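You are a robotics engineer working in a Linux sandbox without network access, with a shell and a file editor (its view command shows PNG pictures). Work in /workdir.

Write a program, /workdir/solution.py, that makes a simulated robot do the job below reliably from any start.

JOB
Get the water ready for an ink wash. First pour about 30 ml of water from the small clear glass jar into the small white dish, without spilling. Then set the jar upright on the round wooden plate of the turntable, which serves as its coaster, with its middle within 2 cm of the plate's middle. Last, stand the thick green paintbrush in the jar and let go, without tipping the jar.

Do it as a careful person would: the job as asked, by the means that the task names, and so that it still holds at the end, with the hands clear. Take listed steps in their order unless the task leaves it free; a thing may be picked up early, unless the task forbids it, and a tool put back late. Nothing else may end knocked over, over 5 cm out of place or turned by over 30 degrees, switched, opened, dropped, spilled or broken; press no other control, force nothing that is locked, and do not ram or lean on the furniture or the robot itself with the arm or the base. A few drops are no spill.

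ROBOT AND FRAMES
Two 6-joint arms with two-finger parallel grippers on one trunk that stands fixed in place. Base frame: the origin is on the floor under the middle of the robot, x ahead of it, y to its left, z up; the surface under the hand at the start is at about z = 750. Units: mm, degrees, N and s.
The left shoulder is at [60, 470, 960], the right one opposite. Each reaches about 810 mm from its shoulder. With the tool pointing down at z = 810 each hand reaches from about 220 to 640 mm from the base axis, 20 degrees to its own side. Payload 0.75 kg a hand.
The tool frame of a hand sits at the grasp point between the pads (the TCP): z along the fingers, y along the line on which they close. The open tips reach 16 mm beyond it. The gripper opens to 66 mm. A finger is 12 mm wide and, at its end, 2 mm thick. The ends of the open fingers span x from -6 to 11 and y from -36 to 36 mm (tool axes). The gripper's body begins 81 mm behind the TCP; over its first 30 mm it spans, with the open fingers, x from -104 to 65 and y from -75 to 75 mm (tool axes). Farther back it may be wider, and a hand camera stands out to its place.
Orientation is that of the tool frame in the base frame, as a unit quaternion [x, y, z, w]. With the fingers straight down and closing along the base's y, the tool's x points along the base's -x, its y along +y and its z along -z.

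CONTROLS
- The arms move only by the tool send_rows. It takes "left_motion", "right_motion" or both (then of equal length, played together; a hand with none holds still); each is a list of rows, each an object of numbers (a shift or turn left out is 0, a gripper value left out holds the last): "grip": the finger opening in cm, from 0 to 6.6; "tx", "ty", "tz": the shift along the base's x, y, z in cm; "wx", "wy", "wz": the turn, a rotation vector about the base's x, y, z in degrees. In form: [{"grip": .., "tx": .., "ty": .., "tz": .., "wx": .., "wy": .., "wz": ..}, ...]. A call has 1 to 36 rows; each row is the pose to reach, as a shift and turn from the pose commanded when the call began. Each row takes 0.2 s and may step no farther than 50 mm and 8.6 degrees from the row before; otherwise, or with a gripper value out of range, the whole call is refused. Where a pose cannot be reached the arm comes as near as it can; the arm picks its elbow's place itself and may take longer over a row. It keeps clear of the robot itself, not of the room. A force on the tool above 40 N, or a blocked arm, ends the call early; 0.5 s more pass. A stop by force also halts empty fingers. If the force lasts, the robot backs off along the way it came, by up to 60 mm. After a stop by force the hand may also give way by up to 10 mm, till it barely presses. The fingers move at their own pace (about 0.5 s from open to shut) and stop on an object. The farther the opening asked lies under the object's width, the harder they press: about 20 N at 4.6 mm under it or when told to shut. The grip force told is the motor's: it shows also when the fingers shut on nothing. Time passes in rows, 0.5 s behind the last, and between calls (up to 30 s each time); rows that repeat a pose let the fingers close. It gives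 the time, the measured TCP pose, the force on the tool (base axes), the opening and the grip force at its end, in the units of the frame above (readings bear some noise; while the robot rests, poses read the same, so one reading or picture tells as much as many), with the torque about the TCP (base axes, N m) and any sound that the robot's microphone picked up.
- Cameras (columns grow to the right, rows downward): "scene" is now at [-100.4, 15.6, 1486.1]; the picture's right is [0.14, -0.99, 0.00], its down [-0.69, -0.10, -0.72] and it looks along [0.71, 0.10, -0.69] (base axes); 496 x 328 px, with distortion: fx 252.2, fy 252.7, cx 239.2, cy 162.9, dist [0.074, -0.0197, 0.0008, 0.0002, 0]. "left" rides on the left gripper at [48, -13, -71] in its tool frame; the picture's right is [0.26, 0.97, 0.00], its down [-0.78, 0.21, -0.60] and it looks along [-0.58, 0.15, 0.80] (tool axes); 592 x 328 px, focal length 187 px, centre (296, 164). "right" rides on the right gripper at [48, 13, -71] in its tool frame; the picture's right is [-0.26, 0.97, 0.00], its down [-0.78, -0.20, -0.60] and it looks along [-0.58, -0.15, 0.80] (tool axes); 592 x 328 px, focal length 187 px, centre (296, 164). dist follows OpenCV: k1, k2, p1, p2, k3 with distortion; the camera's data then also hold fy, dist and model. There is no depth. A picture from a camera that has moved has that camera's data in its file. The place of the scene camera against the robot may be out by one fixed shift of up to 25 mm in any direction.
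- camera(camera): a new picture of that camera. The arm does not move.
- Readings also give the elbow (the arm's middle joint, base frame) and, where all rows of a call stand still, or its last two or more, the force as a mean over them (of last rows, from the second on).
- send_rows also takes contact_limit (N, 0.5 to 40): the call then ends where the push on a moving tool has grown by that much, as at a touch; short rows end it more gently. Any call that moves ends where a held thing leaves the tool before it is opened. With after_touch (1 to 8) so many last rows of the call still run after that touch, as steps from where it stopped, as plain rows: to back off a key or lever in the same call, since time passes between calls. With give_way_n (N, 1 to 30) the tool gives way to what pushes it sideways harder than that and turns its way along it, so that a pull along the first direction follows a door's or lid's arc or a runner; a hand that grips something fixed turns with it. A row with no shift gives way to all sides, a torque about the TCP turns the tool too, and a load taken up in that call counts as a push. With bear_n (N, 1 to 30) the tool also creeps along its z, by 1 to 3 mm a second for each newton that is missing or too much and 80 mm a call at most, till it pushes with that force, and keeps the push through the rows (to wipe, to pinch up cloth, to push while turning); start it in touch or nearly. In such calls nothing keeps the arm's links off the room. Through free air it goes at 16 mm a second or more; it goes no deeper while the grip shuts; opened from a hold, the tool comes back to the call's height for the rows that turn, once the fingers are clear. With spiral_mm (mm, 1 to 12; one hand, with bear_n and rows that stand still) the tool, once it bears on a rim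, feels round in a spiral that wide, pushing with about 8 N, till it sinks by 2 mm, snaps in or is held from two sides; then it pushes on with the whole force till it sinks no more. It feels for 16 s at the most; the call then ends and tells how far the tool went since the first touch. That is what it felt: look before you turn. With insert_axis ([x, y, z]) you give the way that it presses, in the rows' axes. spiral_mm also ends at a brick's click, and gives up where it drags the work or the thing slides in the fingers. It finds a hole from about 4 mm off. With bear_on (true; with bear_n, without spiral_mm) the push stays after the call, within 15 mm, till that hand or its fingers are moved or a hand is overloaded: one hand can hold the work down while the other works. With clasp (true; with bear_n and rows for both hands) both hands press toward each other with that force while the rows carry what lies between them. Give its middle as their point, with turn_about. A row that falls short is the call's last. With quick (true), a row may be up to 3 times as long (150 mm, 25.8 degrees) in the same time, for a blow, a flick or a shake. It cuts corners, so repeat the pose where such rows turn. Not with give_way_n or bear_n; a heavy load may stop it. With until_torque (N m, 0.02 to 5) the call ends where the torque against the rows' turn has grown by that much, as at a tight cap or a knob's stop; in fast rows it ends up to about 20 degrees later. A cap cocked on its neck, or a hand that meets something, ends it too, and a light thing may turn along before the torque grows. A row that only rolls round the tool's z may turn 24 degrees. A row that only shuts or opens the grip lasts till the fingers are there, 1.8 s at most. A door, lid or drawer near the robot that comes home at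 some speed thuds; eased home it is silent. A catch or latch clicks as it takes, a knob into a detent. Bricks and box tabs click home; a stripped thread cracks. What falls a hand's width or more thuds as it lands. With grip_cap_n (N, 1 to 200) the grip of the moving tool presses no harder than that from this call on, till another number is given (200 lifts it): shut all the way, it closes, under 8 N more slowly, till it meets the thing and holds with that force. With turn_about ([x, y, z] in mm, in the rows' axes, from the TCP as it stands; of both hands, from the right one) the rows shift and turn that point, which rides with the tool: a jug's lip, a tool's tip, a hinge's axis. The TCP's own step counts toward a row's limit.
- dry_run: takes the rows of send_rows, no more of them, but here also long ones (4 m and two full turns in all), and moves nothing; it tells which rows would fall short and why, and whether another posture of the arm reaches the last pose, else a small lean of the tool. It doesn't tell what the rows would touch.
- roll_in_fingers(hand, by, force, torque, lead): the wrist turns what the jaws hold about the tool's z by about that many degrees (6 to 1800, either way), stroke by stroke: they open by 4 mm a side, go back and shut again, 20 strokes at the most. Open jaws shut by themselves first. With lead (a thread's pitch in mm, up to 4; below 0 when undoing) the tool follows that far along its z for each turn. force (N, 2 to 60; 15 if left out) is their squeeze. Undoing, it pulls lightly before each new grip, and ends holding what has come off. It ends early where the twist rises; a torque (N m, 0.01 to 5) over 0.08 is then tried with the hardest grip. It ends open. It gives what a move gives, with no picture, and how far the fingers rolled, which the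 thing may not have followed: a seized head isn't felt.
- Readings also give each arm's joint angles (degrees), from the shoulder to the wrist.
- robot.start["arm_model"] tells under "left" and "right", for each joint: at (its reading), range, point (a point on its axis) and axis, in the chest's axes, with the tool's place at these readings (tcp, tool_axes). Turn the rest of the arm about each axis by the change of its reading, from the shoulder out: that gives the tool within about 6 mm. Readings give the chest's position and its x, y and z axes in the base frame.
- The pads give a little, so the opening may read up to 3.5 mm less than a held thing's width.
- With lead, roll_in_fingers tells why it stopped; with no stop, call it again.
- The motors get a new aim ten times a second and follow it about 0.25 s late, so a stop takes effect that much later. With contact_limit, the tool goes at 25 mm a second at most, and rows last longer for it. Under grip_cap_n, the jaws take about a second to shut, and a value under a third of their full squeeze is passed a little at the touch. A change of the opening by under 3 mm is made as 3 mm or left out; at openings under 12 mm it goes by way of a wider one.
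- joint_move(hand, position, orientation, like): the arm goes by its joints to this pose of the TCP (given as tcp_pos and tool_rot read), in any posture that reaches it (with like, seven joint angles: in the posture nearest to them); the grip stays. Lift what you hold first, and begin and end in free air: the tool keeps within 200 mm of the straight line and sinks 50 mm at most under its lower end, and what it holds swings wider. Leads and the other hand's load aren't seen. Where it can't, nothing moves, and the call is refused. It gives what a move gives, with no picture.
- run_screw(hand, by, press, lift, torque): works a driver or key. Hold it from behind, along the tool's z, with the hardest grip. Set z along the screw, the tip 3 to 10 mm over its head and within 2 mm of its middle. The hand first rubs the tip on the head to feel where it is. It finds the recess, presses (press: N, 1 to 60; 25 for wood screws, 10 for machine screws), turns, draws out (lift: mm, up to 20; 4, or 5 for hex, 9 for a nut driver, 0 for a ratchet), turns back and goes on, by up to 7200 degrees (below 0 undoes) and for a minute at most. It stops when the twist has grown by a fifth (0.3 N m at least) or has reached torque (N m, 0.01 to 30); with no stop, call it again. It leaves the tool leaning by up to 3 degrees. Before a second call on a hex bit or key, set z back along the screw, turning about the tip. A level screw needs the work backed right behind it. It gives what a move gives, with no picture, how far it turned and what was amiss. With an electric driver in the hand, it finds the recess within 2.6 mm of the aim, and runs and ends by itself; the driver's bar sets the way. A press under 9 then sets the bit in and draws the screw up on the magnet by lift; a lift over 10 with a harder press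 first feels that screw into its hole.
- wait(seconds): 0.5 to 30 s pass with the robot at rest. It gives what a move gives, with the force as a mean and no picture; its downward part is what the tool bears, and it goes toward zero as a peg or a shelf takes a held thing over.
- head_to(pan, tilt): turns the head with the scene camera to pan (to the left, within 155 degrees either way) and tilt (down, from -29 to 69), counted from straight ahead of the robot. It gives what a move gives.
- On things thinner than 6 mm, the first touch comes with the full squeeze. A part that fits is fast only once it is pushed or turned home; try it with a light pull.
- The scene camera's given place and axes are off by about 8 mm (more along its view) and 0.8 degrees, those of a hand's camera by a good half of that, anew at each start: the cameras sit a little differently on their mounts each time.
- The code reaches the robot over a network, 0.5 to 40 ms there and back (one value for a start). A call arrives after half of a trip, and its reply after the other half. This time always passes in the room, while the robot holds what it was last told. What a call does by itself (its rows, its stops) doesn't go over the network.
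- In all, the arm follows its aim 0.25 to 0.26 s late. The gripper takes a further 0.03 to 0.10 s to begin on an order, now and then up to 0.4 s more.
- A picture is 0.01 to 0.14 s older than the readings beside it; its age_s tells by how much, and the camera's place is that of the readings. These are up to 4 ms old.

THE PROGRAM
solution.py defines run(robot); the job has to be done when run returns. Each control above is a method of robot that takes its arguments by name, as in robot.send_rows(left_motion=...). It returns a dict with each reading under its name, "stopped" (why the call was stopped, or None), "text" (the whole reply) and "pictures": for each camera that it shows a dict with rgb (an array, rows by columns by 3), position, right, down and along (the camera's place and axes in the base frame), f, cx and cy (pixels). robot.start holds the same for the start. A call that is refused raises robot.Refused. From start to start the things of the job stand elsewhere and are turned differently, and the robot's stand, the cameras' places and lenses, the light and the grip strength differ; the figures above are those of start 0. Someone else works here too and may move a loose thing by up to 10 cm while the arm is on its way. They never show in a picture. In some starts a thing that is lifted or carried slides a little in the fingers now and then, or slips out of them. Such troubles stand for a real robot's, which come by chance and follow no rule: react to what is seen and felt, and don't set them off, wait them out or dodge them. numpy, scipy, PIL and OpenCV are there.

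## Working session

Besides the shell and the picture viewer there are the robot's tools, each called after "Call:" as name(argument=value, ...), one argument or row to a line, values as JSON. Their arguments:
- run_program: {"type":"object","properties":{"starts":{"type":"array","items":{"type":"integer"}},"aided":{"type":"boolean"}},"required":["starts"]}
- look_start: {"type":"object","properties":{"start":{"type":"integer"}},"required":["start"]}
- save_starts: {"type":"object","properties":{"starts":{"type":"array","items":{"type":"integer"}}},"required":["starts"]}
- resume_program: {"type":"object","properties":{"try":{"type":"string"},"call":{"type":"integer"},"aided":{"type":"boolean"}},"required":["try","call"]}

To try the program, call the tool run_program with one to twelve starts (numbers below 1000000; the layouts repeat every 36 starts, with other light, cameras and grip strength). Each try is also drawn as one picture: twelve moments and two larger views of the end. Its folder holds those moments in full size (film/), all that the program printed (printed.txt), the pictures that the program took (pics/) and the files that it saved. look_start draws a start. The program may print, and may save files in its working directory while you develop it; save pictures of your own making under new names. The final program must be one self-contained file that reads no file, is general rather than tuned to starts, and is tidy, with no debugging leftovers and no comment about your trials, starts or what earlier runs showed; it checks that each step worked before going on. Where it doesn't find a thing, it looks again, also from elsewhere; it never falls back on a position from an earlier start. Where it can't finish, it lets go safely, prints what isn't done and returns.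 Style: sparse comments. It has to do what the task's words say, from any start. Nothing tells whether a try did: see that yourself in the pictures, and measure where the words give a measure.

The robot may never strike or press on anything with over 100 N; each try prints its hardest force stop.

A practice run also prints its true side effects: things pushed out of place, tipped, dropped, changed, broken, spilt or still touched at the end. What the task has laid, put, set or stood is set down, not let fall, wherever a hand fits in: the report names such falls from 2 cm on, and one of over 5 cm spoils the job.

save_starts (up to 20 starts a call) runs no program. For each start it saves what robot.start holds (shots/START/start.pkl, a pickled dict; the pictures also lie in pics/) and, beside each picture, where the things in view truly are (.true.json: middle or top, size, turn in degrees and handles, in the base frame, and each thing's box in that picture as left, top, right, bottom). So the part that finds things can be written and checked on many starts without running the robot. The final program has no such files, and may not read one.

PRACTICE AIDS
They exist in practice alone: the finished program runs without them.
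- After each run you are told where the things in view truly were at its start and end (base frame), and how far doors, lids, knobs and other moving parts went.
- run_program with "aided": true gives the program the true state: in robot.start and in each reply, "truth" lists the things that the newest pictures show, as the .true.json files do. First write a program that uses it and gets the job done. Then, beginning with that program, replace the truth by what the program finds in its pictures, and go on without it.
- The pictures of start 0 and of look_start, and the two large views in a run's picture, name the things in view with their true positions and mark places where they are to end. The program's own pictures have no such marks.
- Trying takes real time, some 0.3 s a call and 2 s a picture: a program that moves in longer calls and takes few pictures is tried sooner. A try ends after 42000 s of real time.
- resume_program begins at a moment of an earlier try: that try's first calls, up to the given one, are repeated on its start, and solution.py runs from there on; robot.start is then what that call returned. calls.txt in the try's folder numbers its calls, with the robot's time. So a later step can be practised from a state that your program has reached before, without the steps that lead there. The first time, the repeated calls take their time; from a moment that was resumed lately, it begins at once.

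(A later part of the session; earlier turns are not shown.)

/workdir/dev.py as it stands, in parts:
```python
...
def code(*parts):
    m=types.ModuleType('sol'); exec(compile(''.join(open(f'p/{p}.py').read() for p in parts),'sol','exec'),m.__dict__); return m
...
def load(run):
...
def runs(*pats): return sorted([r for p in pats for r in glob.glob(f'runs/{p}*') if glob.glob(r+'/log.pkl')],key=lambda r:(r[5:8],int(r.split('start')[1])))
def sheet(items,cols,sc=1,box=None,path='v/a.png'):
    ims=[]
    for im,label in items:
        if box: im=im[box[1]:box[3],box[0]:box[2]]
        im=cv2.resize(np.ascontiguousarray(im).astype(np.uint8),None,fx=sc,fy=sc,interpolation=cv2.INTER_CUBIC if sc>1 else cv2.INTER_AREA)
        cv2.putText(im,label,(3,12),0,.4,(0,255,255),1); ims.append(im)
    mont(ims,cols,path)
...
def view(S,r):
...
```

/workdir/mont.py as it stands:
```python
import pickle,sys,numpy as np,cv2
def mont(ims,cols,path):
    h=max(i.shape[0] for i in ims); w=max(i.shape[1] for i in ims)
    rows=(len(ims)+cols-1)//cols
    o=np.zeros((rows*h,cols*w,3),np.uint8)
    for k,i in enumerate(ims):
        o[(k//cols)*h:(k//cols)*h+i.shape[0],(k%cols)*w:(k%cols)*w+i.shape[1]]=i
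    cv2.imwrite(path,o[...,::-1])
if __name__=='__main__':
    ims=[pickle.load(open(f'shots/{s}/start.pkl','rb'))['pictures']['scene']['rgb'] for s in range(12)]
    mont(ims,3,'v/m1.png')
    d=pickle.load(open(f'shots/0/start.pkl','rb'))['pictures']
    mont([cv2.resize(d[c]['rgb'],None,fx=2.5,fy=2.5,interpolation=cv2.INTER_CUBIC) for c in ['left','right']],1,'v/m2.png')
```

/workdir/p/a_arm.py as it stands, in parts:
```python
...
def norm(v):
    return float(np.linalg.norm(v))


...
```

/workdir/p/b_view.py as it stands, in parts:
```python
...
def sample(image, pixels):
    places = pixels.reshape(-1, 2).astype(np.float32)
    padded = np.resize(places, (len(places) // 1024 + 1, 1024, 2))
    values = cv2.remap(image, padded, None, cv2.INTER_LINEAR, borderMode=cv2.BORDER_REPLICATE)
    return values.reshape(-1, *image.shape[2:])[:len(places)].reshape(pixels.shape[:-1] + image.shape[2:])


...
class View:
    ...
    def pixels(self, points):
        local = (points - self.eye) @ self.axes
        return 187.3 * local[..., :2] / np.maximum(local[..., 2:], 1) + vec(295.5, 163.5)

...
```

```bash
cd /workdir && cat p/d_jar.py p/x_data2.py p/z_spy.py dev.py says.py
```

```text
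# Points on the jar's outside, from the middle of its rim, with z along its axis.
JAR_SKIN = np.concatenate([circles(-depth * UP, UP, 31 if depth < 12 else 35, 24) for depth in np.linspace(0, 87, 30)])
GRIP_LEAN, GRIP_FLARE, GRIP_DEPTH = 25, 13, 20


class Lost(Exception):
    """A thing is no longer where it was seen or held."""


def lattice(*ranges):
    """All sums of multiples of these vectors, each given with its greatest multiple."""
    counts = np.meshgrid(*(np.arange(-most, most + 1) for _, most in ranges))
    return sum(count.reshape(-1, 1) * step for count, (step, _) in zip(counts, ranges))


class Job:
    def __init__(self, robot):
        self.robot = robot
        readings = dict(robot.start)
        self.left, self.right = Arm(robot, "left", readings), Arm(robot, "right", readings)
        self.places = {}
        self.floor = TABLE
        self.held = None
        self.depth = None

    def park(self, arm):
        spot = vec(300, 400 * arm.side, 1060)
        arm.move(spot, arm.leaning(spot, 15), 66)

    def see(self, arm, kind, near=None, within=400, view=None):
        floor = self.floor if kind is JAR else TABLE
        sight = kind.find(view or View(arm), near, within, floor)
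        say('see', kind.name, arm.name, sight and (sight.centre, swing(UP, sight.normal)[:2], round(sight.seen, 2)))
        return sight

    def search(self, arm, kind, distance):
        """Look where the thing was, then all over the work area, and confirm it from close by."""
        sweep = [vec(x, y * arm.side, 800) for x, y in
                 ((430, 230), (530, 90), (370, 60), (470, -80), (570, 280), (330, 330), (640, 120), (470, 420))]
        for spot in ([self.places[kind]] if kind in self.places else []) + sweep:
            arm.move(*arm.viewpoint(spot, 300), 66)
            view = View(arm)
            sight = self.see(arm, kind, view=view)
            for other in {JAR, DISH, PLATE} - {kind} - set(self.places):
                glimpse = self.see(arm, other, view=view)
                if glimpse:
                    self.places[other] = glimpse.centre
            if sight:
                arm.move(*arm.viewpoint(sight.centre, distance))
                sight = self.see(arm, kind, sight.centre, 130)
            if sight and sight.seen > 0.7:
                self.places[kind] = arm.level(sight, (self.floor if kind is JAR else TABLE) + kind.height)
                return self.places[kind]
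        raise Failed(f"the {kind.name} is not to be seen")

    def pinch_pose(self, arm, rim):
        """The jar is wider than the hand, so its wall is pinched, along the slope from neck to shoulder."""
        out = arm.outward(rim)
        flare = turn(-arm.side * GRIP_FLARE * out)
        for lean in range(GRIP_LEAN, 56, 5):
            R = flare @ arm.leaning(rim, lean)
            tips = rim - 30 * arm.side * np.cross(UP, out) + GRIP_DEPTH * flare @ (out * sin(lean) / cos(lean) / 2 - UP)
            p = tips - R @ vec(3.5, 0, 16)
            if arm.reaches(p, R) and arm.reaches(p - 110 * R[:, 2], R):
                return p, R
        raise Failed("the jar is out of reach")

    def take_jar(self, arm):
        rim, top = self.search(arm, JAR, 200), self.floor + JAR.height
        depths = []
        for back in (100, 45):
            for _ in range(4):
                p, R = self.pinch_pose(arm, rim)
                arm.move(p - back * R[:, 2], R, 28, step=20)
                view = View(arm)
                sight = self.see(arm, JAR, rim, 120, view)
                if not sight:
                    raise Lost
                water = JAR.gauge(view, sight)
                say('water', water.depth, water.wet, swing(sight.normal, water.normal))
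                if water.wet > 0.5:
                    sight = water
                    depths.append(water.depth)
                before, rim = rim, arm.level(sight, top)
                self.places[JAR] = rim
                if norm(rim - before) < back / 4:
                    break
        for _ in range(3):
            p, R = self.pinch_pose(arm, rim)
            arm.move(p, R, step=8)
            sight = JAR.follow(View(arm), rim, UP, rim, np.zeros((1, 3)), lattice(*((1.2 * axis, 10) for axis in np.eye(3))))
            if sight.seen < 0.45:
                raise Lost
            rim = sight.centre
            miss = (self.pinch_pose(arm, rim)[0] - arm.pose()[0])
            say('in', sight.seen, miss, swing(UP, sight.normal), arm.lift[2], rotvec(arm.askew))
            if abs(miss @ R[:, 1]) < 4 and norm(miss) < 5 and abs(miss[2]) < 2.5:
                break
        p, R = arm.pose()
        self.held = (rim - p) @ R, UP @ R
        arm.move(grip=0, hold=4)
        self.watch_jar(arm)
        arm.settle(arm.pose()[0] + 14 * UP, None, 5, step=4)
        self.watch_jar(arm)

    def watch_jar(self, arm, view=None):
        """Measure anew how the jar sits in the fingers."""
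        view = view or View(arm)
        p, R = arm.pose()
        rim, axis = p + R @ self.held[0], R @ self.held[1]
        inward = R[:, 1]
        out = np.cross(inward, axis)
        sight = JAR.follow(view, rim, axis, p, lattice((3 * inward, 5), (3 * out, 4)),
                           lattice((1.5 * axis, 8), (2 * out, 3), (1.5 * inward, 2)))
        held = (sight.centre - p) @ R, sight.normal @ R
        g = JAR.gauge(view, sight)
        say('held', sight.seen, held[0], 'turn', swing(self.held[1], held[1]), 'tilt', swing(UP, sight.normal), 'w', arm.width(), 'water', g.depth, g.wet,
            swing(sight.normal, g.normal), 'true', [SPY.truth.get('water jar', {}).get(k) for k in ('centre', 'tilt')])
        if sight.seen < 0.4 or arm.width() < 1:
            raise Lost
        self.held = held
        return view

    def jar_pose(self, arm, point, out, tilt=0.0, lip=False):
        """Tool pose that has the middle of the rim, or the lip, at this point; and the jar's skin then."""
        rim, axis = self.held
        jar = turn(-arm.side * tilt * out) @ axes(UP, out)
        R = jar @ axes(axis, np.cross(vec(0, 1, 0), axis)).T
        centre = point - lip * JAR.radius * arm.side * jar[:, 1]
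        return centre - R @ rim, R, centre + JAR_SKIN @ jar.T

    def rise_needed(self, skin, margin):
        """How far the jar has to go up to clear table, dish and plate."""
        ground = np.full(len(skin), TABLE)
        for kind in (DISH, PLATE):
            over = np.linalg.norm((skin - self.places[kind])[:, :2], axis=1) < kind.radius + margin
            ground[over] = np.maximum(ground[over], TABLE + kind.height + 1)
        return np.max(ground - skin[:, 2])

    def carry(self, arm, goal, out, clear=14):
        """Take the jar upright to above the goal, no higher than the things on the way ask."""
        p, R = arm.pose()
        start = p + R @ self.held[0]
        height = clear + max(self.rise_needed(flat(spot) + JAR_SKIN, 20) for spot in np.linspace(start, goal, 30))
        if height > start[2] + 3:
            self.go(arm, p + UP * (height - start[2]), R, step=10)
        self.go(arm, *self.jar_pose(arm, flat(goal) + height * UP, out)[:2], step=14, spin=3)

    def go(self, arm, p, R, **options):
        if not arm.move(p, R, **options):
            raise Lost

    def pour_pose(self, out, tilt, ahead, gap, margin=1):
        lip = self.places[DISH] + ahead * np.cross(UP, out)
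        p, R, skin = self.jar_pose(self.left, lip, out, tilt, True)
        return p + UP * (self.rise_needed(skin, margin) + gap), R

    def watch_dish(self):
        arm = self.left
        view = self.watch_jar(arm)
        dish = self.places[DISH]
        sight = DISH.follow(view, dish, UP, dish, lattice((2 * vec(1, 0, 0), 1), (2 * vec(0, 1, 0), 1)),
                            lattice(*((2 * axis, 9) for axis in np.eye(3))))
        say('dish', sight.seen, sight.centre - dish, swing(UP, sight.normal))
        if sight.seen < 0.3:
            raise Lost
        self.places[DISH] = arm.level(sight, TABLE + DISH.height)
        p, R = arm.pose()
        T = SPY.truth
        if T:
            rim, axis = p + R @ self.held[0], R @ self.held[1]
            say('  tilt', norm(swing(UP, axis)), T['water jar']['tilt'], 'jar-dish error',
                rim - 43 * axis - self.places[DISH] + 12.5 * UP - (vec(*T['water jar']['centre']) - T['mixing dish']['centre']))

    def pour(self):
        arm = self.left
        out = arm.outward(self.places[DISH])
        self.carry(arm, self.places[DISH] - 105 * np.cross(UP, out), out)
        self.watch_jar(arm)
        way = [self.pour_pose(out, tilt, np.interp(tilt, (0, 40), (-75, 0)), np.interp(tilt, (0, 40), (14, 22)), 15) for tilt in range(0, 41, 2)]
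        arm.follow(way)
        self.watch_dish()
        arm.move(*self.pour_pose(out, 42.5, 0, 20), step=5, spin=1)
        self.watch_dish()
        arm.move(*self.pour_pose(out, 45, -10, 6), step=5, spin=1)
        self.watch_dish()
        arm.follow([self.pour_pose(out, 42, -5, 15)] + way[::-1])
        self.watch_jar(arm)

    def set_down(self, arm, goal, out, floor):
        self.watch_jar(arm)
        p, R, _ = self.jar_pose(arm, flat(goal) + (floor + JAR.height) * UP, out)
        self.go(arm, p + 8 * UP, R, step=5, spin=2)
        f = arm.read('contact_force')
        ok = arm.move(p - 10 * UP, R, step=3, contact_limit=5)
        say('down', ok, arm.pose()[0] - p, f, arm.read('contact_force'))
        self.watch_jar(arm)
        arm.move(grip=28, hold=2)
        self.held, self.floor = None, floor
        self.places[JAR] = flat(goal) + (floor + JAR.height) * UP
        View(arm)
        p, R = arm.pose()
        arm.move(p - 60 * R[:, 2] + 15 * UP, step=10)

    def to_plate(self, arm):
        plate = self.places[PLATE]
        out = arm.outward(plate)
        goal = flat(plate) + (TABLE + PLATE.height + JAR.height + 14) * UP
        while not arm.reaches(*self.jar_pose(arm, goal, out)[:2]):
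            goal = goal - 2 * out
        say('short by', norm(flat(goal - plate)))
        self.carry(arm, goal, out)
        self.set_down(arm, goal, out, TABLE + PLATE.height)

    def jar_offset(self, arm):
        arm.move(*arm.viewpoint(self.places[PLATE] + 30 * UP, 300), 66)
        view = View(arm)
        plate, jar = self.see(arm, PLATE, self.places[PLATE], 60, view), self.see(arm, JAR, self.places[PLATE], 110, view)
        if plate and jar:
            off = jar.centre - plate.centre
            off = off - plate.normal * (off @ plate.normal)
            T = SPY.truth
            say('offset', off, T and vec(*T['water jar']['centre']) - T['turntable plate']['centre'], T and T['water jar']['tilt'])
            return off

def run(robot):
    global GRIP_DEPTH
    j=Job(robot); GRIP_DEPTH=[12,16,20][int(robot.start['pictures']['scene']['f']*10)%3]; say('DEPTH',GRIP_DEPTH)
    j.park(j.right)
    j.search(j.left,PLATE,300); j.search(j.left,DISH,200)
    j.take_jar(j.left); j.pour(); j.to_plate(j.left); j.jar_offset(j.left); j.park(j.left)
    j.search(j.right,PLATE,300); j.jar_offset(j.right)
    j.take_jar(j.right); j.to_plate(j.right); j.jar_offset(j.right)

import pickle as _pickle, traceback as _tb
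np.set_printoptions(precision=1,suppress=True,linewidth=200)
class Spy:
    def __init__(s,r):
        s._r=r; s.start=dict(r.start); s.Refused=r.Refused; s.log=[('start',{},r.start)]; s.truth={}; s._t(r.start); s.tag=''
        if 'arm_model' not in s.start:
            s.start['arm_model']=MODEL0['arm_model']; s.start['chest position']=MODEL0['chest position']
    def _t(s,o):
        t=o.get('truth')
        if t:
            if isinstance(t,dict): t=t.get('things',t)
            for x in t:
                if x['name']=='ink brush' and x['size'][0]<12: continue
                s.truth[x['name']]=x
    def __getattr__(s,n):
        f=getattr(s._r,n)
        def g(**k):
            o=f(**k); s.log.append((n,dict(k,tag=s.where(),bias=s.bias(k.get('camera'))),o)); s._t(o)
            if o.get('stopped'): print('   STOP',len(s.log)-1,o['stopped'])
            ex=[x for x in o['text'].split('\n') if not x.startswith(('left','right','chest','head','time','stops so','stopped'))]
            if ex and n!='camera': print('   TXT',len(s.log)-1,ex)
            return o
        return g
    def where(s):
        import sys
        f=sys._getframe(2); o=[]
        while f and f.f_code.co_name!='run':
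            if f.f_code.co_name not in('picture','__init__','g','follow','move','<genexpr>','settle'): o.append(f.f_code.co_name)
            f=f.f_back
        return '<'.join(o[:2])
    def bias(s,c):
        a=_ARMS.get(c); return a and (a.askew.copy(),a.lift.copy())
    def note(s,k,v): s.log.append(('note',{'tag':k},v))
_ARMS={}
_ai=Arm.__init__
def _init(a,*x): _ai(a,*x); _ARMS[a.name]=a; globals()['SPY']=a.robot
Arm.__init__=_init
def say(*a):
    import sys
    t=' '.join(f'{x:.2f}' if isinstance(x,float) else str(x) for x in a)
    SPY.log.append(('note',{'tag':'say'},f'[{sum(n!="note" for n,_,_ in SPY.log)-1}] '+t))
_run=run
def run(robot):
    s=Spy(robot)
    try: _run(s)
    except Exception: _tb.print_exc(file=__import__('sys').stdout)
    finally: _pickle.dump(s.log,open('log.pkl','wb'))
import pickle,glob,sys,types,importlib,numpy as np,cv2
from mont import mont
np.set_printoptions(precision=1,suppress=True,linewidth=220)
def code(*parts):
    m=types.ModuleType('sol'); exec(compile(''.join(open(f'p/{p}.py').read() for p in parts),'sol','exec'),m.__dict__); return m
class Rec: pass
def load(run):
    L=pickle.load(open(f'{run}/log.pkl','rb')); st={}; T={}; out=[]
    start=L[0][2]
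    for i,(n,k,o) in enumerate(L):
        if n=='note': continue
        st={**st,**o}
        t=o.get('truth')
        if t:
            if isinstance(t,dict): t=t.get('things',t)
            T={**T,**{x['name']:x for x in t if not(x['name']=='ink brush' and x['size'][0]<12)}}
        if n=='camera':
            r=Rec(); r.i=i; r.tag=k['tag']; r.cam=k['camera']; r.pic=o['pictures'][r.cam]; r.rgb=r.pic['rgb']; r.st=st; r.T=T; r.run=run; r.bias=k.get('bias'); r.start=start; r.name=f"{run.split('/')[-1]}:{i}:{r.tag}"; out.append(r)
    return out
def notes(run): return [(k['tag'],o) for n,k,o in pickle.load(open(f'{run}/log.pkl','rb')) if n=='note']
def runs(*pats): return sorted([r for p in pats for r in glob.glob(f'runs/{p}*') if glob.glob(r+'/log.pkl')],key=lambda r:(r[5:8],int(r.split('start')[1])))
def sheet(items,cols,sc=1,box=None,path='v/a.png'):
    ims=[]
    for im,label in items:
        if box: im=im[box[1]:box[3],box[0]:box[2]]
        im=cv2.resize(np.ascontiguousarray(im).astype(np.uint8),None,fx=sc,fy=sc,interpolation=cv2.INTER_CUBIC if sc>1 else cv2.INTER_AREA)
        cv2.putText(im,label,(3,12),0,.4,(0,255,255),1); ims.append(im)
    mont(ims,cols,path)
def arm_of(S,r):
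    rob=types.SimpleNamespace(start=r.start if 'arm_model' in r.start else pickle.load(open('shots/0/start.pkl','rb')))
    return S.Arm(rob,r.cam,dict(r.st))
_M={}
def view(S,r):
    key=(r.run,r.cam)
    if key not in _M:
        import os
        f=f'{r.run}/mount_{r.cam}.npy'
        if not os.path.exists(f):
            rs=[x for x in load(r.run) if x.cam==r.cam and x.st[r.cam+'_gripper_width']>27][:7]
            np.save(f,np.median([S.View(arm_of(S,x),x.rgb).arm.mounts[0] for x in rs],0))
        _M[key]=np.load(f)
    a=arm_of(S,r); a.mounts=[_M[key]]*7
    if r.bias is not None: a.askew,a.lift=r.bias
    return S.View(a,r.rgb)
from dev import *
import re
pat=sys.argv[1]
for run in runs(*sys.argv[2:]):
    print('==',run)
    for k,o in notes(run):
        if k=='say' and re.search(pat,o): print(o.replace('array','').replace('np.float64','').replace('  ',' ').replace('  ',' '))
```

```bash
cd /workdir && ls runs && ls runs/014_start2 runs/014_start2/film && python3 says.py '.' 014 | head -150 && cat mont.py show.py && cat model0.py | head -c 600
```

```text
003_start0
004_start0
005_start0
006_start0
006_start1
007_start0
008_start0
009_start0
010_start0
011_start10
011_start19
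011_start2
011_start26
011_start33
011_start5
012_start2
013_start2
014_start10
014_start2
014_start5
runs/014_start2:
calls.txt
film
film.png
log.pkl
pics
printed.txt
solution.py

runs/014_start2/film:
00_0s.png
01_8s.png
02_21s.png
03_26s.png
04_41s.png
05_47s.png
06_59s.png
07_66s.png
08_78s.png
09_84s.png
10_96s.png
11_97s.png
== runs/014_start2
[0] DEPTH 20
[3] see plate left None
[3] see jar left None
[3] see dish left (([500.9, 293. , 782.9]), ([ 0.6, -0.1]), (1.0))
[5] see plate left (([470.9, -92.3, 790.1]), ([0.7, 1.3]), (0.71))
[5] see jar left (([408. , 39.7, 831.5]), ([0. , 1.5]), (0.83))
[7] see plate left (([470.1, -90.6, 791.3]), ([1.3, 0.1]), (0.79))
[9] see dish left (([502.9, 286.8, 784.3]), ([-1.4, 1.2]), (1.0))
[11] see dish left (([506.5, 287. , 781.3]), ([-1.8, 1.1]), (1.0))
[13] see jar left (([412.9, 47.6, 829.4]), ([ 1.7, -0.3]), (0.74))
[15] see jar left (([410.9, 45.3, 831.3]), ([1.7, 0.4]), (0.78))
[17] see jar left (([409.5, 41.1, 837. ]), ([ 0.6, -0.5]), (0.86))
[17] water 38.65 0.45 [-0.6 0.1 -0. ]
[19] see jar left (([409.2, 40.8, 837.1]), ([ 0.1, -0.9]), (0.94))
[19] water 39.38 0.59 [-0.7 0.8 -0. ]
[21] in 0.68 [ 0.5 -1.6 1.8] [ 0.6 -0.5 0. ] 1.75 [-1.1 -0.9 0. ]
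[23] held 0.43 [ -4.5 24.5 -14. ] turn [-6.2 -0.4 3. ] tilt [ 3.9 -5.5 0. ] w 4.80 water 36.44 0.45 [-1. 0.8 -0. ] true [[409.0, 38.0, 797.0], 6]
[26] held 0.43 [ -4.3 24.3 -15.3] turn [-1.2 -0.3 0.7] tilt [ 5.5 -6.2 0. ] w 4.80 water 66.41 0.34 [ 0.1 -0.2 -0. ] true [[409.0, 39.0, 811.0], 6]
[29] held 0.43 [ -4.7 24.6 -13.5] turn [ 1.8 0.2 -0.9] tilt [-1.6 0.9 0. ] w 4.80 water 36.64 0.53 [-0.9 0.9 -0. ] true [[471.0, 190.0, 855.0], 2]
[31] held 0.43 [ -5. 24.9 -13.7] turn [-0.8 -0.8 0.7] tilt [-37.1 12.3 0. ] w 4.80 water 55.54 0.35 [-0.6 0.9 -0.6] true [[493.0, 243.0, 855.0], 39]
[31] dish 0.56 [-0.1 -9.9 5.2] [-0.5 3.2 0. ]
[31] tilt 37.65 39 jar-dish error [-2.8 3.8 -1.6]
[33] held 0.45 [ -5.2 24.9 -13.5] turn [ 0.2 -0.1 -0. ] tilt [-39.6 15.9 0. ] w 4.60 water 56.37 0.32 [ 0.5 -0.5 0.3] true [[492.0, 235.0, 843.0], 44]
[33] dish 0.47 [-0.5 0.9 2.8] [-6.2 -4.3 0. ]
[33] tilt 38.95 44 jar-dish error [ 2. -3.8 -8.7]
[35] held 0.43 [ -4.9 24.7 -13.8] turn [-0.1 0.3 -0.1] tilt [-42. 16.8 0. ] w 4.60 water 50.29 0.33 [ 0. -0.3 0.3] true [[483.0, 232.0, 826.0], 51]
[35] dish 0.33 [ 1.9 -3.1 -4.3] [ 2.5 -1.5 0. ]
[35] tilt 48.07 51 jar-dish error [ 1.9 1.5 -1.6]
[37] held 0.43 [-4. 27.1 -6.1] turn [ 3. 8.4 -4.6] tilt [ 0.4 9.8 -0. ] w 4.80 water 30.72 0.52 [-1. -0.3 0.2] true [[474.0, 191.0, 813.0], 5]
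[37] short by 0.00
[40] held 0.45 [ -4.8 24.8 -13.6] turn [-2.5 -8.4 4.3] tilt [-3.9 -8.2 0. ] w 4.80 water 30.51 0.43 [-0.1 -0.5 0. ] true [[476.0, -99.0, 857.0], 14]
[42] down False [-2.5 9.2 10. ] [ 2.8 -5.6 -9.3] [ 3.6 -4.9 -1.7]
[43] held 0.43 [ -4.8 24.8 -13.6] turn [-0. 0.1 -0. ] tilt [-0.4 -0.2 0. ] w 4.80 water 39.50 0.34 [-0.7 -0.7 0. ] true [[468.0, -93.0, 855.0], 6]
[48] see plate left (([459.4, -76.3, 781.9]), ([3.5, 0.1]), (0.83))
[48] see jar left (([466.4, -82. , 864.5]), ([3.8, 1.7]), (0.96))
[48] offset [ 6.8 -0.6 -0.1] [-1. 4. 51.] 0
[51] see plate right (([465. , -99.8, 798.1]), ([ 0.4, -0.1]), (0.9))
[53] see plate right (([ 465.2, -100. , 799.1]), ([0.1, 0.1]), (0.89))
[55] see plate right (([ 464.7, -100.5, 794.7]), ([0. , 0.2]), (0.96))
[55] see jar right (([465.7, -93.8, 878.4]), ([-0.9, 0.8]), (0.84))
[55] offset [0.6 6.7 0. ] [-1. 4. 51.] 0
[57] see jar right (([466.4, -93.1, 876.3]), ([-1. , -0.5]), (0.86))
[59] see jar right (([467.7, -95.1, 876.8]), ([-1.3, -0.4]), (0.96))
[61] see jar right (([469.4, -92.2, 881.9]), ([ 0.9, -0.2]), (0.83))
[61] water 39.75 0.86 [0.1 0.2 0. ]
[63] see jar right (([470.3, -94.7, 881.1]), ([-0.2, -0.5]), (0.88))
[63] water 40.28 0.80 [ 0.2 -0.1 0. ]
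[65] in 0.66 [ 2.4 -0.1 2.7] [-1.1 -0.5 0. ] -2.03 [ 0.2 0.9 -0. ]
[67] in 0.73 [-0. 0.1 1.9] [-1.3 -0.4 0. ] -2.03 [ 0.2 0.9 -0. ]
[69] held 0.52 [ -4.5 -24.8 -13.5] turn [ 5.6 -0.2 -2.7] tilt [-4.6 -4.3 0. ] w 5.30 water 36.76 0.64 [-0.2 -0.2 0. ] true [[470.0, -96.0, 842.0], 5]
[71] held 0.50 [ -4.6 -24.8 -13.5] turn [-0. 0.1 0. ] tilt [-5. -3.9 0. ] w 5.30 water 37.19 0.63 [ 0.1 -0.3 0. ] true [[471.0, -96.0, 852.0], 6]
[71] short by 0.00
[73] held 0.49 [ -4.5 -24.6 -14.1] turn [ 0.9 -0.1 -0.5] tilt [-0.5 -0.8 0. ] w 5.30 water 39.46 0.43 [1.2 0.4 0. ] true [[462.0, -99.0, 852.0], 1]
[75] down False [ 0.7 -1.3 7.7] [-12.7 -9.4 -1.7] [-1.5 -0.9 -2.4]
[76] held 0.49 [ -4.8 -24.8 -13.9] turn [ 0.1 -0.5 -0.2] tilt [ 0.3 -0.4 0. ] w 5.30 water 40.05 0.31 [0.4 0.7 0. ] true [[465.0, -100.0, 844.0], 2]
[81] see plate right (([460.8, -99.9, 796.9]), ([-0.1, 1.1]), (0.97))
[81] see jar right (([456.2, -96. , 879.7]), ([-0.8, 0.9]), (0.89))
[81] offset [-6.2 3.7 0.1] [-8. 2. 51.] 0
== runs/014_start5
[0] DEPTH 12
[3] see plate left None
[3] see jar left (([627.8, 137.4, 810.7]), ([-3.4, 3.9]), (0.84))
[3] see dish left (([504.4, 300.1, 762.1]), ([-3.3, 3. ]), (1.0))
[5] see plate left (([513.6, -99.9, 801.6]), ([-3.7, 4.1]), (0.78))
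[7] see plate left (([503.6, -93.9, 790.5]), ([-2.7, 3.8]), (0.8))
[9] see dish left (([523.8, 307.5, 786.9]), ([-2.9, -0.8]), (1.0))
[11] see dish left (([528.5, 308.5, 784.7]), ([-3.2, -1. ]), (1.0))
[13] see jar left (([625.7, 149.6, 831.9]), ([2.3, 1.7]), (0.85))
[15] see jar left (([629.2, 149.2, 831.5]), ([1.5, 1.2]), (0.94))
[17] see jar left (([634.2, 145.7, 840.9]), ([-0.5, -0.2]), (0.98))
[17] water 41.13 0.78 [-0.8 0.2 -0. ]
[19] see jar left (([635.6, 147.7, 838.7]), ([ 0.4, -0.3]), (0.94))
[19] water 41.39 0.77 [-0.4 -0.1 -0. ]
[21] in 0.83 [ 2.3 -3.8 3.2] [ 1.1 0.5 -0. ] -4.56 [ 5.6 -3.6 -0.1]
[23] in 0.97 [-1.8 0.6 0.2] [ 2. 0.3 -0. ] -4.56 [ 5.6 -3.6 -0.1]
[25] held 0.59 [-2.6 27.4 0.4] turn [ 0.7 2.1 -0.8] tilt [ 0.5 2.2 -0. ] w 5.10 water 39.59 0.41 [-0.2 -1.3 -0. ] true [[632.0, 133.0, 794.0], 1]
[28] held 0.73 [-1.8 28.6 2.8] turn [ 4.5 -0.9 -2.1] tilt [-4.4 4.8 0. ] w 4.80 water 65.76 0.39 [ 0.5 0.6 -0.1] true [[629.0, 131.0, 803.0], 7]
== runs/014_start10
[0] DEPTH 20
[3] see plate left None
[3] see jar left None
[3] see dish left (([499.9, 262.3, 793.9]), ([-3.6, -1.9]), (1.0))
[5] see plate left None
[5] see jar left (([495.7, 53.3, 845.1]), ([-3.1, 0.1]), (0.93))
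[7] see plate left (([ 476.8, -155.9, 815.2]), ([-3.9, 0.1]), (0.91))
[9] see plate left (([ 468.1, -161.3, 807.1]), ([-4. , 0.8]), (0.94))
[11] see dish left (([509.2, 277.8, 787.3]), ([-0. , -1.6]), (1.0))
[13] see dish left (([510.1, 274.9, 779.4]), ([ 0.1, -2.3]), (1.0))
[15] see jar left (([486.7, 64.6, 830.1]), ([0.8, 2. ]), (0.93))
[17] see jar left (([489.2, 64. , 831.3]), ([0.6, 1.7]), (0.91))
[19] see jar left (([494.2, 67.6, 839.5]), ([0.9, 0.6]), (0.88))
[19] water 38.51 0.75 [-0.5 0.2 0. ]
[21] see jar left (([493.7, 66.6, 836.9]), ([ 0.7, -0.8]), (0.96))
[21] water 38.75 0.73 [-0.5 0.6 0. ]
[23] in 0.75 [-2. -2.8 1.8] [ 1.1 -1.9 0. ] -5.88 [ 2.7 -0.8 -0. ]
[25] held 0.30 [ -4.6 25. -12.9] turn [-3.7 1.5 1.4] tilt [ 3.8 -1.4 0. ] w 5.30 water 34.89 0.68 [1.2 3.3 0.2] true [[493.0, 67.0, 796.0], 4]
import pickle,sys,numpy as np,cv2
def mont(ims,cols,path):
    h=max(i.shape[0] for i in ims); w=max(i.shape[1] for i in ims)
    rows=(len(ims)+cols-1)//cols
    o=np.zeros((rows*h,cols*w,3),np.uint8)
    for k,i in enumerate(ims):
        o[(k//cols)*h:(k//cols)*h+i.shape[0],(k%cols)*w:(k%cols)*w+i.shape[1]]=i
    cv2.imwrite(path,o[...,::-1])
if __name__=='__main__':
    ims=[pickle.load(open(f'shots/{s}/start.pkl','rb'))['pictures']['scene']['rgb'] for s in range(12)]
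    mont(ims,3,'v/m1.png')
    d=pickle.load(open(f'shots/0/start.pkl','rb'))['pictures']
    mont([cv2.resize(d[c]['rgb'],None,fx=2.5,fy=2.5,interpolation=cv2.INTER_CUBIC) for c in ['left','right']],1,'v/m2.png')
import sys,glob,cv2,numpy as np
from mont import mont
# show.py out cols scale files...
out,cols,sc=sys.argv[1],int(sys.argv[2]),float(sys.argv[3])
ims=[]
for f in sys.argv[4:]:
    i=cv2.resize(cv2.imread(f)[...,::-1],None,fx=sc,fy=sc,interpolation=cv2.INTER_CUBIC if sc>1 else cv2.INTER_AREA).copy()
    cv2.putText(i,f.split('/')[-1],(4,14),0,.45,(0,255,255),1); ims.append(i)
mont(ims,cols,out)
MODEL0={'arm_model': {'left': {'at': [50.01, 7.53, 0.0, 69.55, 0.0, 103.58, 49.87], 'range': [[-175.0, 175.0], [-104.0, 70.0], [0.0, 0.0], [2.0, 178.0], [-175.0, 175.0], [-105.0, 126.0], [-175.0, 175.0]], 'point': [[60.0, 470.0, -48.0], [60.0, 470.0, 0.0], [60.0, 470.0, 0.0], [123.2, 394.7, 289.6], [248.5, 245.3, 334.4], [311.1, 170.6, 356.7], [310.3, 171.6, 252.0]], 'axis': [[0.0, 0.0, -1.0], [0.7662, 0.6426, 0.0], [0.0, 0.0, 0.0], [0.7662, 0.6426, 0.0], [-0.6263, 0.7468, -0.2237], [0.7662, 0.6426, 0.0], [0.0074, -0.0088, 0.9999]], 'slides': [False, False, False, False, False, False, False], 
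```

View /workdir/runs/014_start2/film.png

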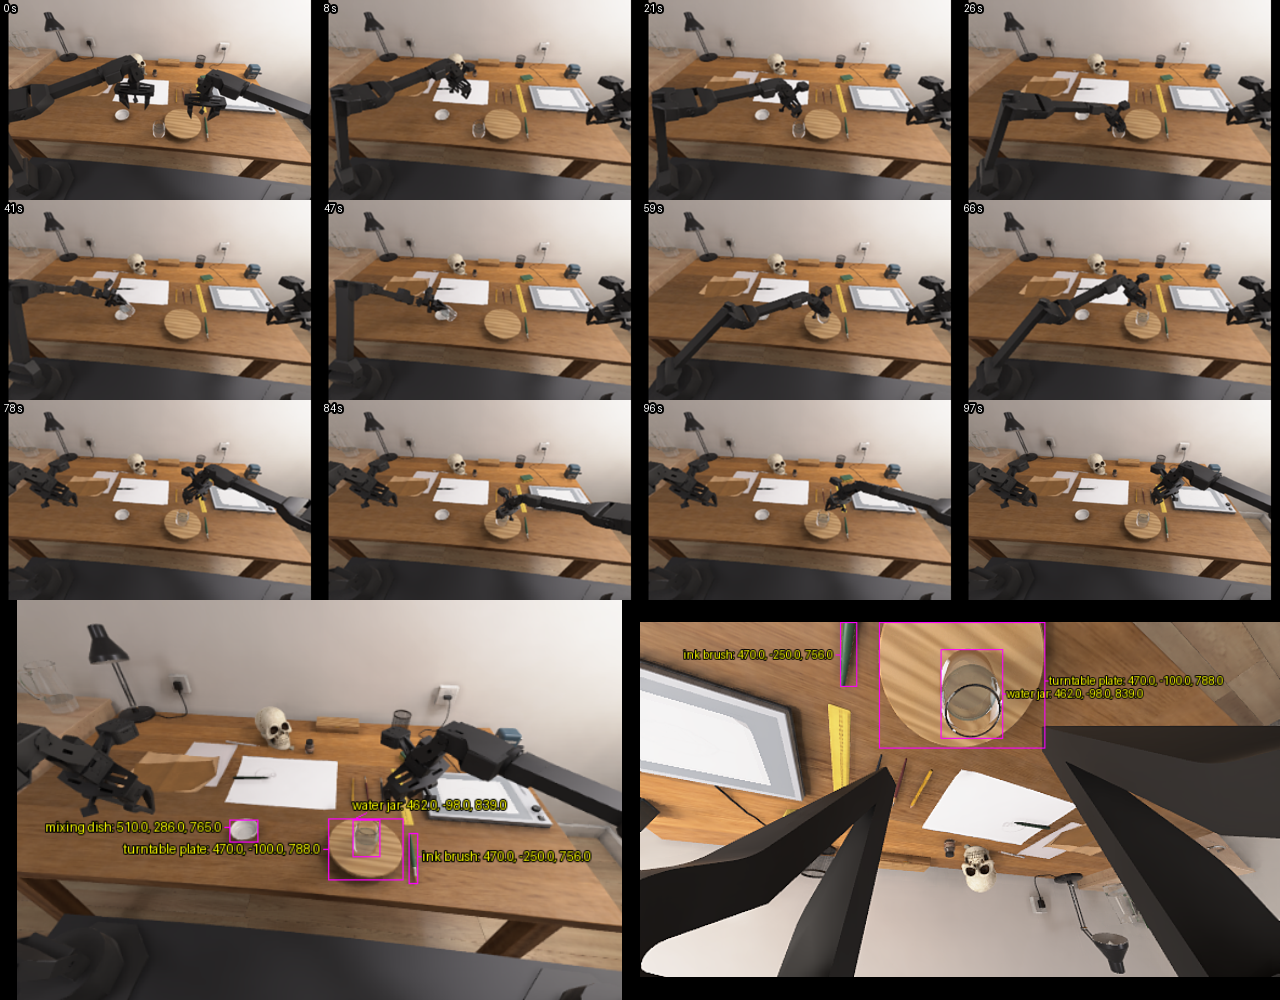

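```bash
cd /workdir && rm -f v/a.png && python3 -c "
from dev import *
R=load('runs/014_start2')
it=[(r.rgb,r.name) for r in R if r.cam=='left' and r.tag.startswith(('watch','take'))]
print(len(it))
sheet(it[:12],3,1)
"
```

```text
12
```

View /workdir/v/a.png

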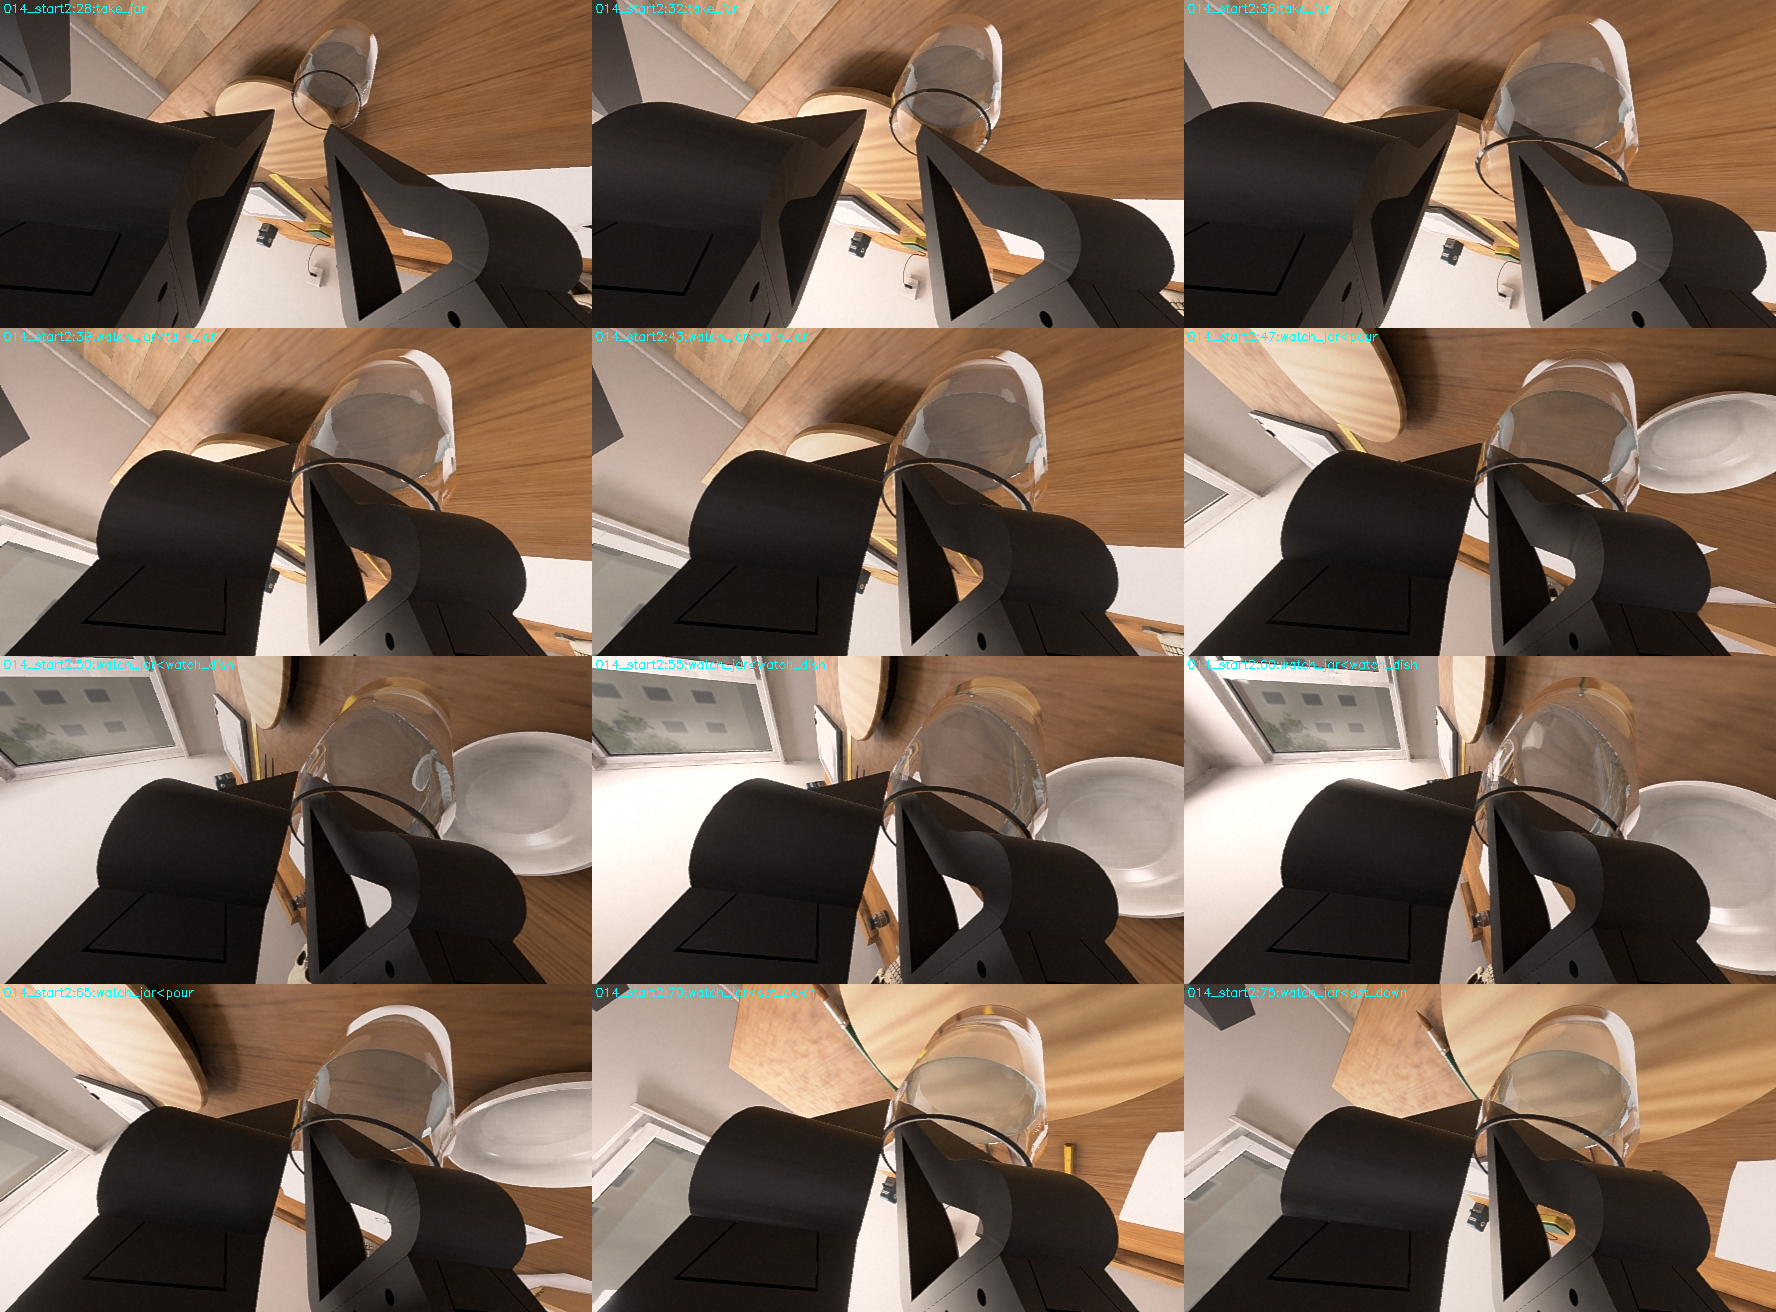

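```bash
cd /workdir && rm -f v/a.png && python3 -c "
from dev import *
S=code('a_arm','b_view','c_ring')
it=[]
for run in runs('004','008','009','010','013','014'):
    try: R=load(run)
    except Exception as e: print(run,e); continue
    print(run,len(R))
R=load('runs/014_start2')
it=[(r.rgb,r.name) for r in R if r.cam=='left' and r.i in (47,50,60,65)]
sheet(it,4,2.4,(420,40,592,328))
"; ls runs/010_start0/pics runs/009_start0/pics runs/008_start0/pics; cat runs/010_start0/printed.txt | head -40
```

```text
runs/004_start0 tuple index out of range
runs/008_start0 tuple index out of range
runs/009_start0 tuple index out of range
runs/010_start0 tuple index out of range
runs/013_start2 15
runs/014_start2 36
runs/014_start5 13
runs/014_start10 12
runs/008_start0/pics:
019_right.json
019_right.png
022_left.json
022_left.png
025_left.json
025_left.png
027_left.json
027_left.png

runs/009_start0/pics:
028_left.json
028_left.png
030_left.json
030_left.png
033_left.json
033_left.png
035_left.json
035_left.png
038_left.json
038_left.png
040_left.json
040_left.png
044_left.json
044_left.png

runs/010_start0/pics:
029_left.json
029_left.png
031_left.json
031_left.png
033_left.json
033_left.png
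037_left.json
037_left.png
52 l t 23.3 [555.2 227.4 872.5] err [ 0.3 -0.7 -0.6] [ 0.  -0.1 -0.2] F [-18.6, 0.8, 2.7] w 5.3 20.1 [  6.5  46.1  80.6  76.   72.1 -42.3]  
  true tilt 52 lip along/side/height [-0.8 -0.1 44.2]
46 l t 25.4 [551.1 224.1 876.5] err [-2.  0. -2.] [-0.3  0.9  0. ] F [19.8, -2.1, -12.0] w 5.3 19.7 [  7.9  42.8  82.4  71.9  68.1 -40.6]  
  true tilt 47 lip along/side/height [-1.2 -2.3 51.8]
 l t 29.2 [526.1 154.2 895.5] err [3.2 1.2 0.7] [ 0.5  0.1 -1.6] F [-0.4, 0.6, -11.1] w 5.3 20.0 [30.2 31.1 80.4 15.4 46.5 -0.3]  
```

View /workdir/v/a.png

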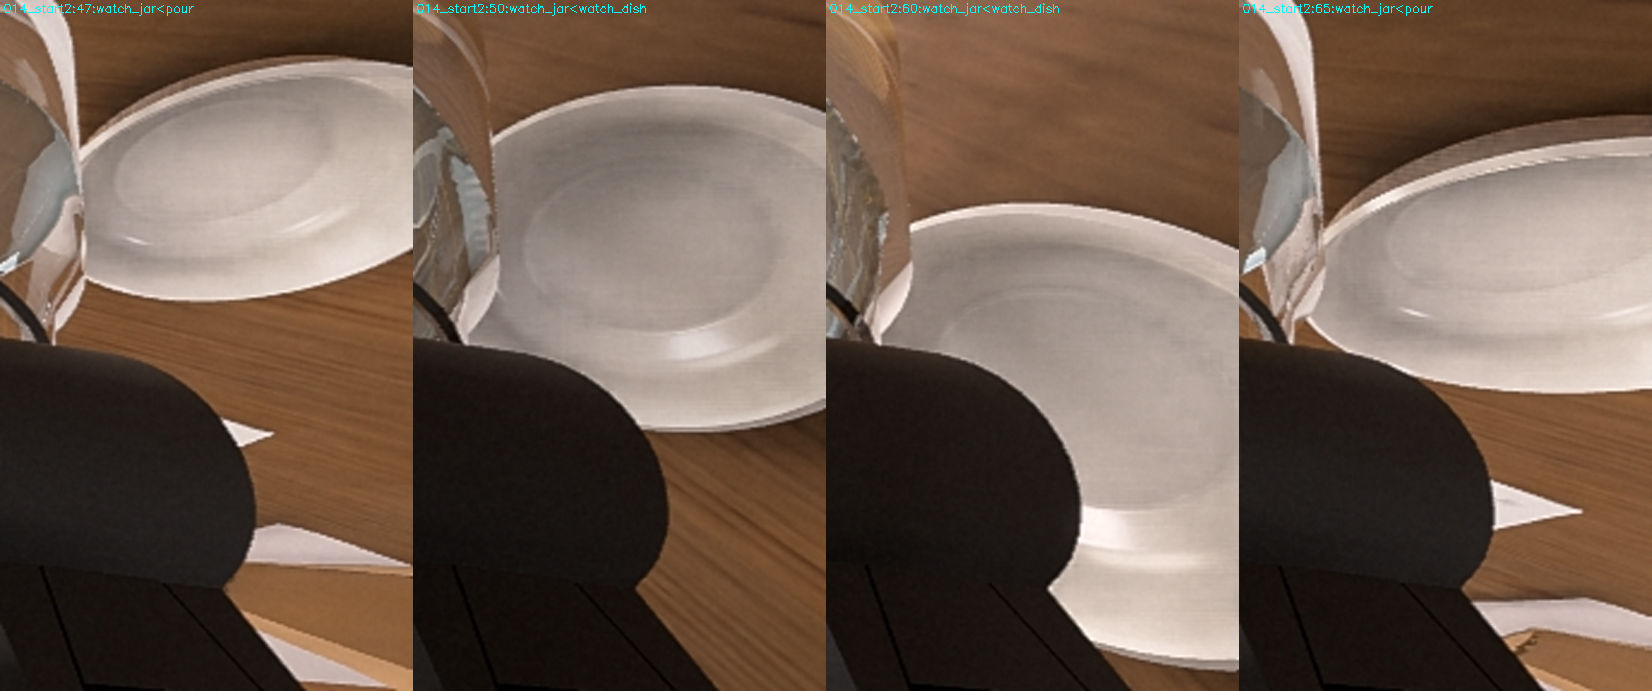

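```bash
cd /workdir && rm -f v/a.png && cat > t14.py <<'E'
from dev import *
S=code('a_arm','b_view','c_ring')
it=[]
for run in runs('011','014'):
  n=0
  for r in load(run):
    b=r.T.get('ink brush')
    if not b or r.cam!='right': continue
    v=view(S,r)
    c=np.array(b['centre'],float)
    ends=v.pixels(c+np.array([[-95,0,0],[95,0,0.]]))
    if (ends[:,1]<0).any() or (ends[:,0]<0).any() or (ends[:,0]>592).any(): continue
    g=np.stack(np.meshgrid(np.arange(-130,130,.5),np.arange(50,-50,-.5),[0]),-1)[:,:,0]+c
    im=S.sample(v.rgb,v.pixels(g))
    it.append((im,r.name[:16]+str(b['centre'])+str(b.get('turn'))+' d%d'%np.linalg.norm(v.eye-c)))
    n+=1
    if n>1: break
print(len(it),b)
sheet(it[:12],3,1)
E
python3 t14.py; python3 - <<'E'
import json,glob
for s in range(36):
    f=glob.glob(f'/workdir/shots/{s}/pics/*scene.true.json')[0]
    t=json.load(open(f)); t=t.get('things',t) if isinstance(t,dict) else t
    print(s,[(x['centre'],x['size'],x.get('turn')) for x in t if x['name']=='ink brush' and x['size'][0]>=12], end='; ')
E
```

```text
8 {'name': 'ink brush', 'centre': [470.0, -300.0, 756.0], 'size': [15.0, 15.0, 190.0], 'yaw': -90.0, 'tilt': 92, 'foot_top_z': [744.0, 769.0]}
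0 [([470.0, -200.0, 756.0], [15.0, 15.0, 190.0], None)]; 1 [([470.0, -250.0, 756.0], [15.0, 15.0, 190.0], None)]; 2 [([470.0, -250.0, 756.0], [15.0, 15.0, 190.0], None)]; 3 [([420.0, -200.0, 756.0], [15.0, 15.0, 190.0], None)]; 4 [([470.0, -250.0, 756.0], [15.0, 15.0, 190.0], None)]; 5 [([520.0, -250.0, 756.0], [15.0, 15.0, 190.0], None)]; 6 [([470.0, -250.0, 756.0], [15.0, 15.0, 190.0], None)]; 7 [([520.0, -250.0, 756.0], [15.0, 15.0, 190.0], None)]; 8 [([470.0, -250.0, 756.0], [15.0, 15.0, 190.0], None)]; 9 [([470.0, -200.0, 756.0], [15.0, 15.0, 190.0], None)]; 10 [([470.0, -300.0, 756.0], [15.0, 15.0, 190.0], None)]; 11 [([470.0, -250.0, 756.0], [15.0, 15.0, 190.0], None)]; 12 [([420.0, -250.0, 756.0], [15.0, 15.0, 190.0], None)]; 13 [([470.0, -250.0, 756.0], [15.0, 15.0, 190.0], None)]; 14 [([420.0, -200.0, 756.0], [15.0, 15.0, 190.0], None)]; 15 [([470.0, -300.0, 756.0], [15.0, 15.0, 190.0], None)]; 16 [([470.0, -250.0, 756.0], [15.0, 15.0, 190.0], None)]; 17 [([470.0, -200.0, 756.0], [15.0, 15.0, 190.0], None)]; 18 [([520.0, -200.0, 756.0], [15.0, 15.0, 190.0], None)]; 19 [([520.0, -200.0, 756.0], [15.0, 15.0, 190.0], None)]; 20 [([470.0, -300.0, 756.0], [15.0, 15.0, 190.0], None)]; 21 [([470.0, -250.0, 756.0], [15.0, 15.0, 190.0], None)]; 22 [([470.0, -300.0, 756.0], [15.0, 15.0, 190.0], None)]; 23 [([520.0, -250.0, 756.0], [15.0, 15.0, 190.0], None)]; 24 [([470.0, -250.0, 756.0], [15.0, 15.0, 190.0], None)]; 25 [([470.0, -250.0, 756.0], [15.0, 15.0, 190.0], None)]; 26 [([470.0, -200.0, 756.0], [15.0, 15.0, 190.0], None)]; 27 [([420.0, -250.0, 756.0], [15.0, 15.0, 190.0], None)]; 28 [([520.0, -250.0, 756.0], [15.0, 15.0, 190.0], None)]; 29 [([520.0, -200.0, 756.0], [15.0, 15.0, 190.0], None)]; 30 [([470.0, -250.0, 756.0], [15.0, 15.0, 190.0], None)]; 31 [([420.0,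 -200.0, 756.0], [15.0, 15.0, 190.0], None)]; 32 [([470.0, -300.0, 756.0], [15.0, 15.0, 190.0], None)]; 33 [([420.0, -300.0, 756.0], [15.0, 15.0, 190.0], None)]; 34 [([420.0, -300.0, 756.0], [15.0, 15.0, 190.0], None)]; 35 [([470.0, -250.0, 756.0], [15.0, 15.0, 190.0], None)]; 
```

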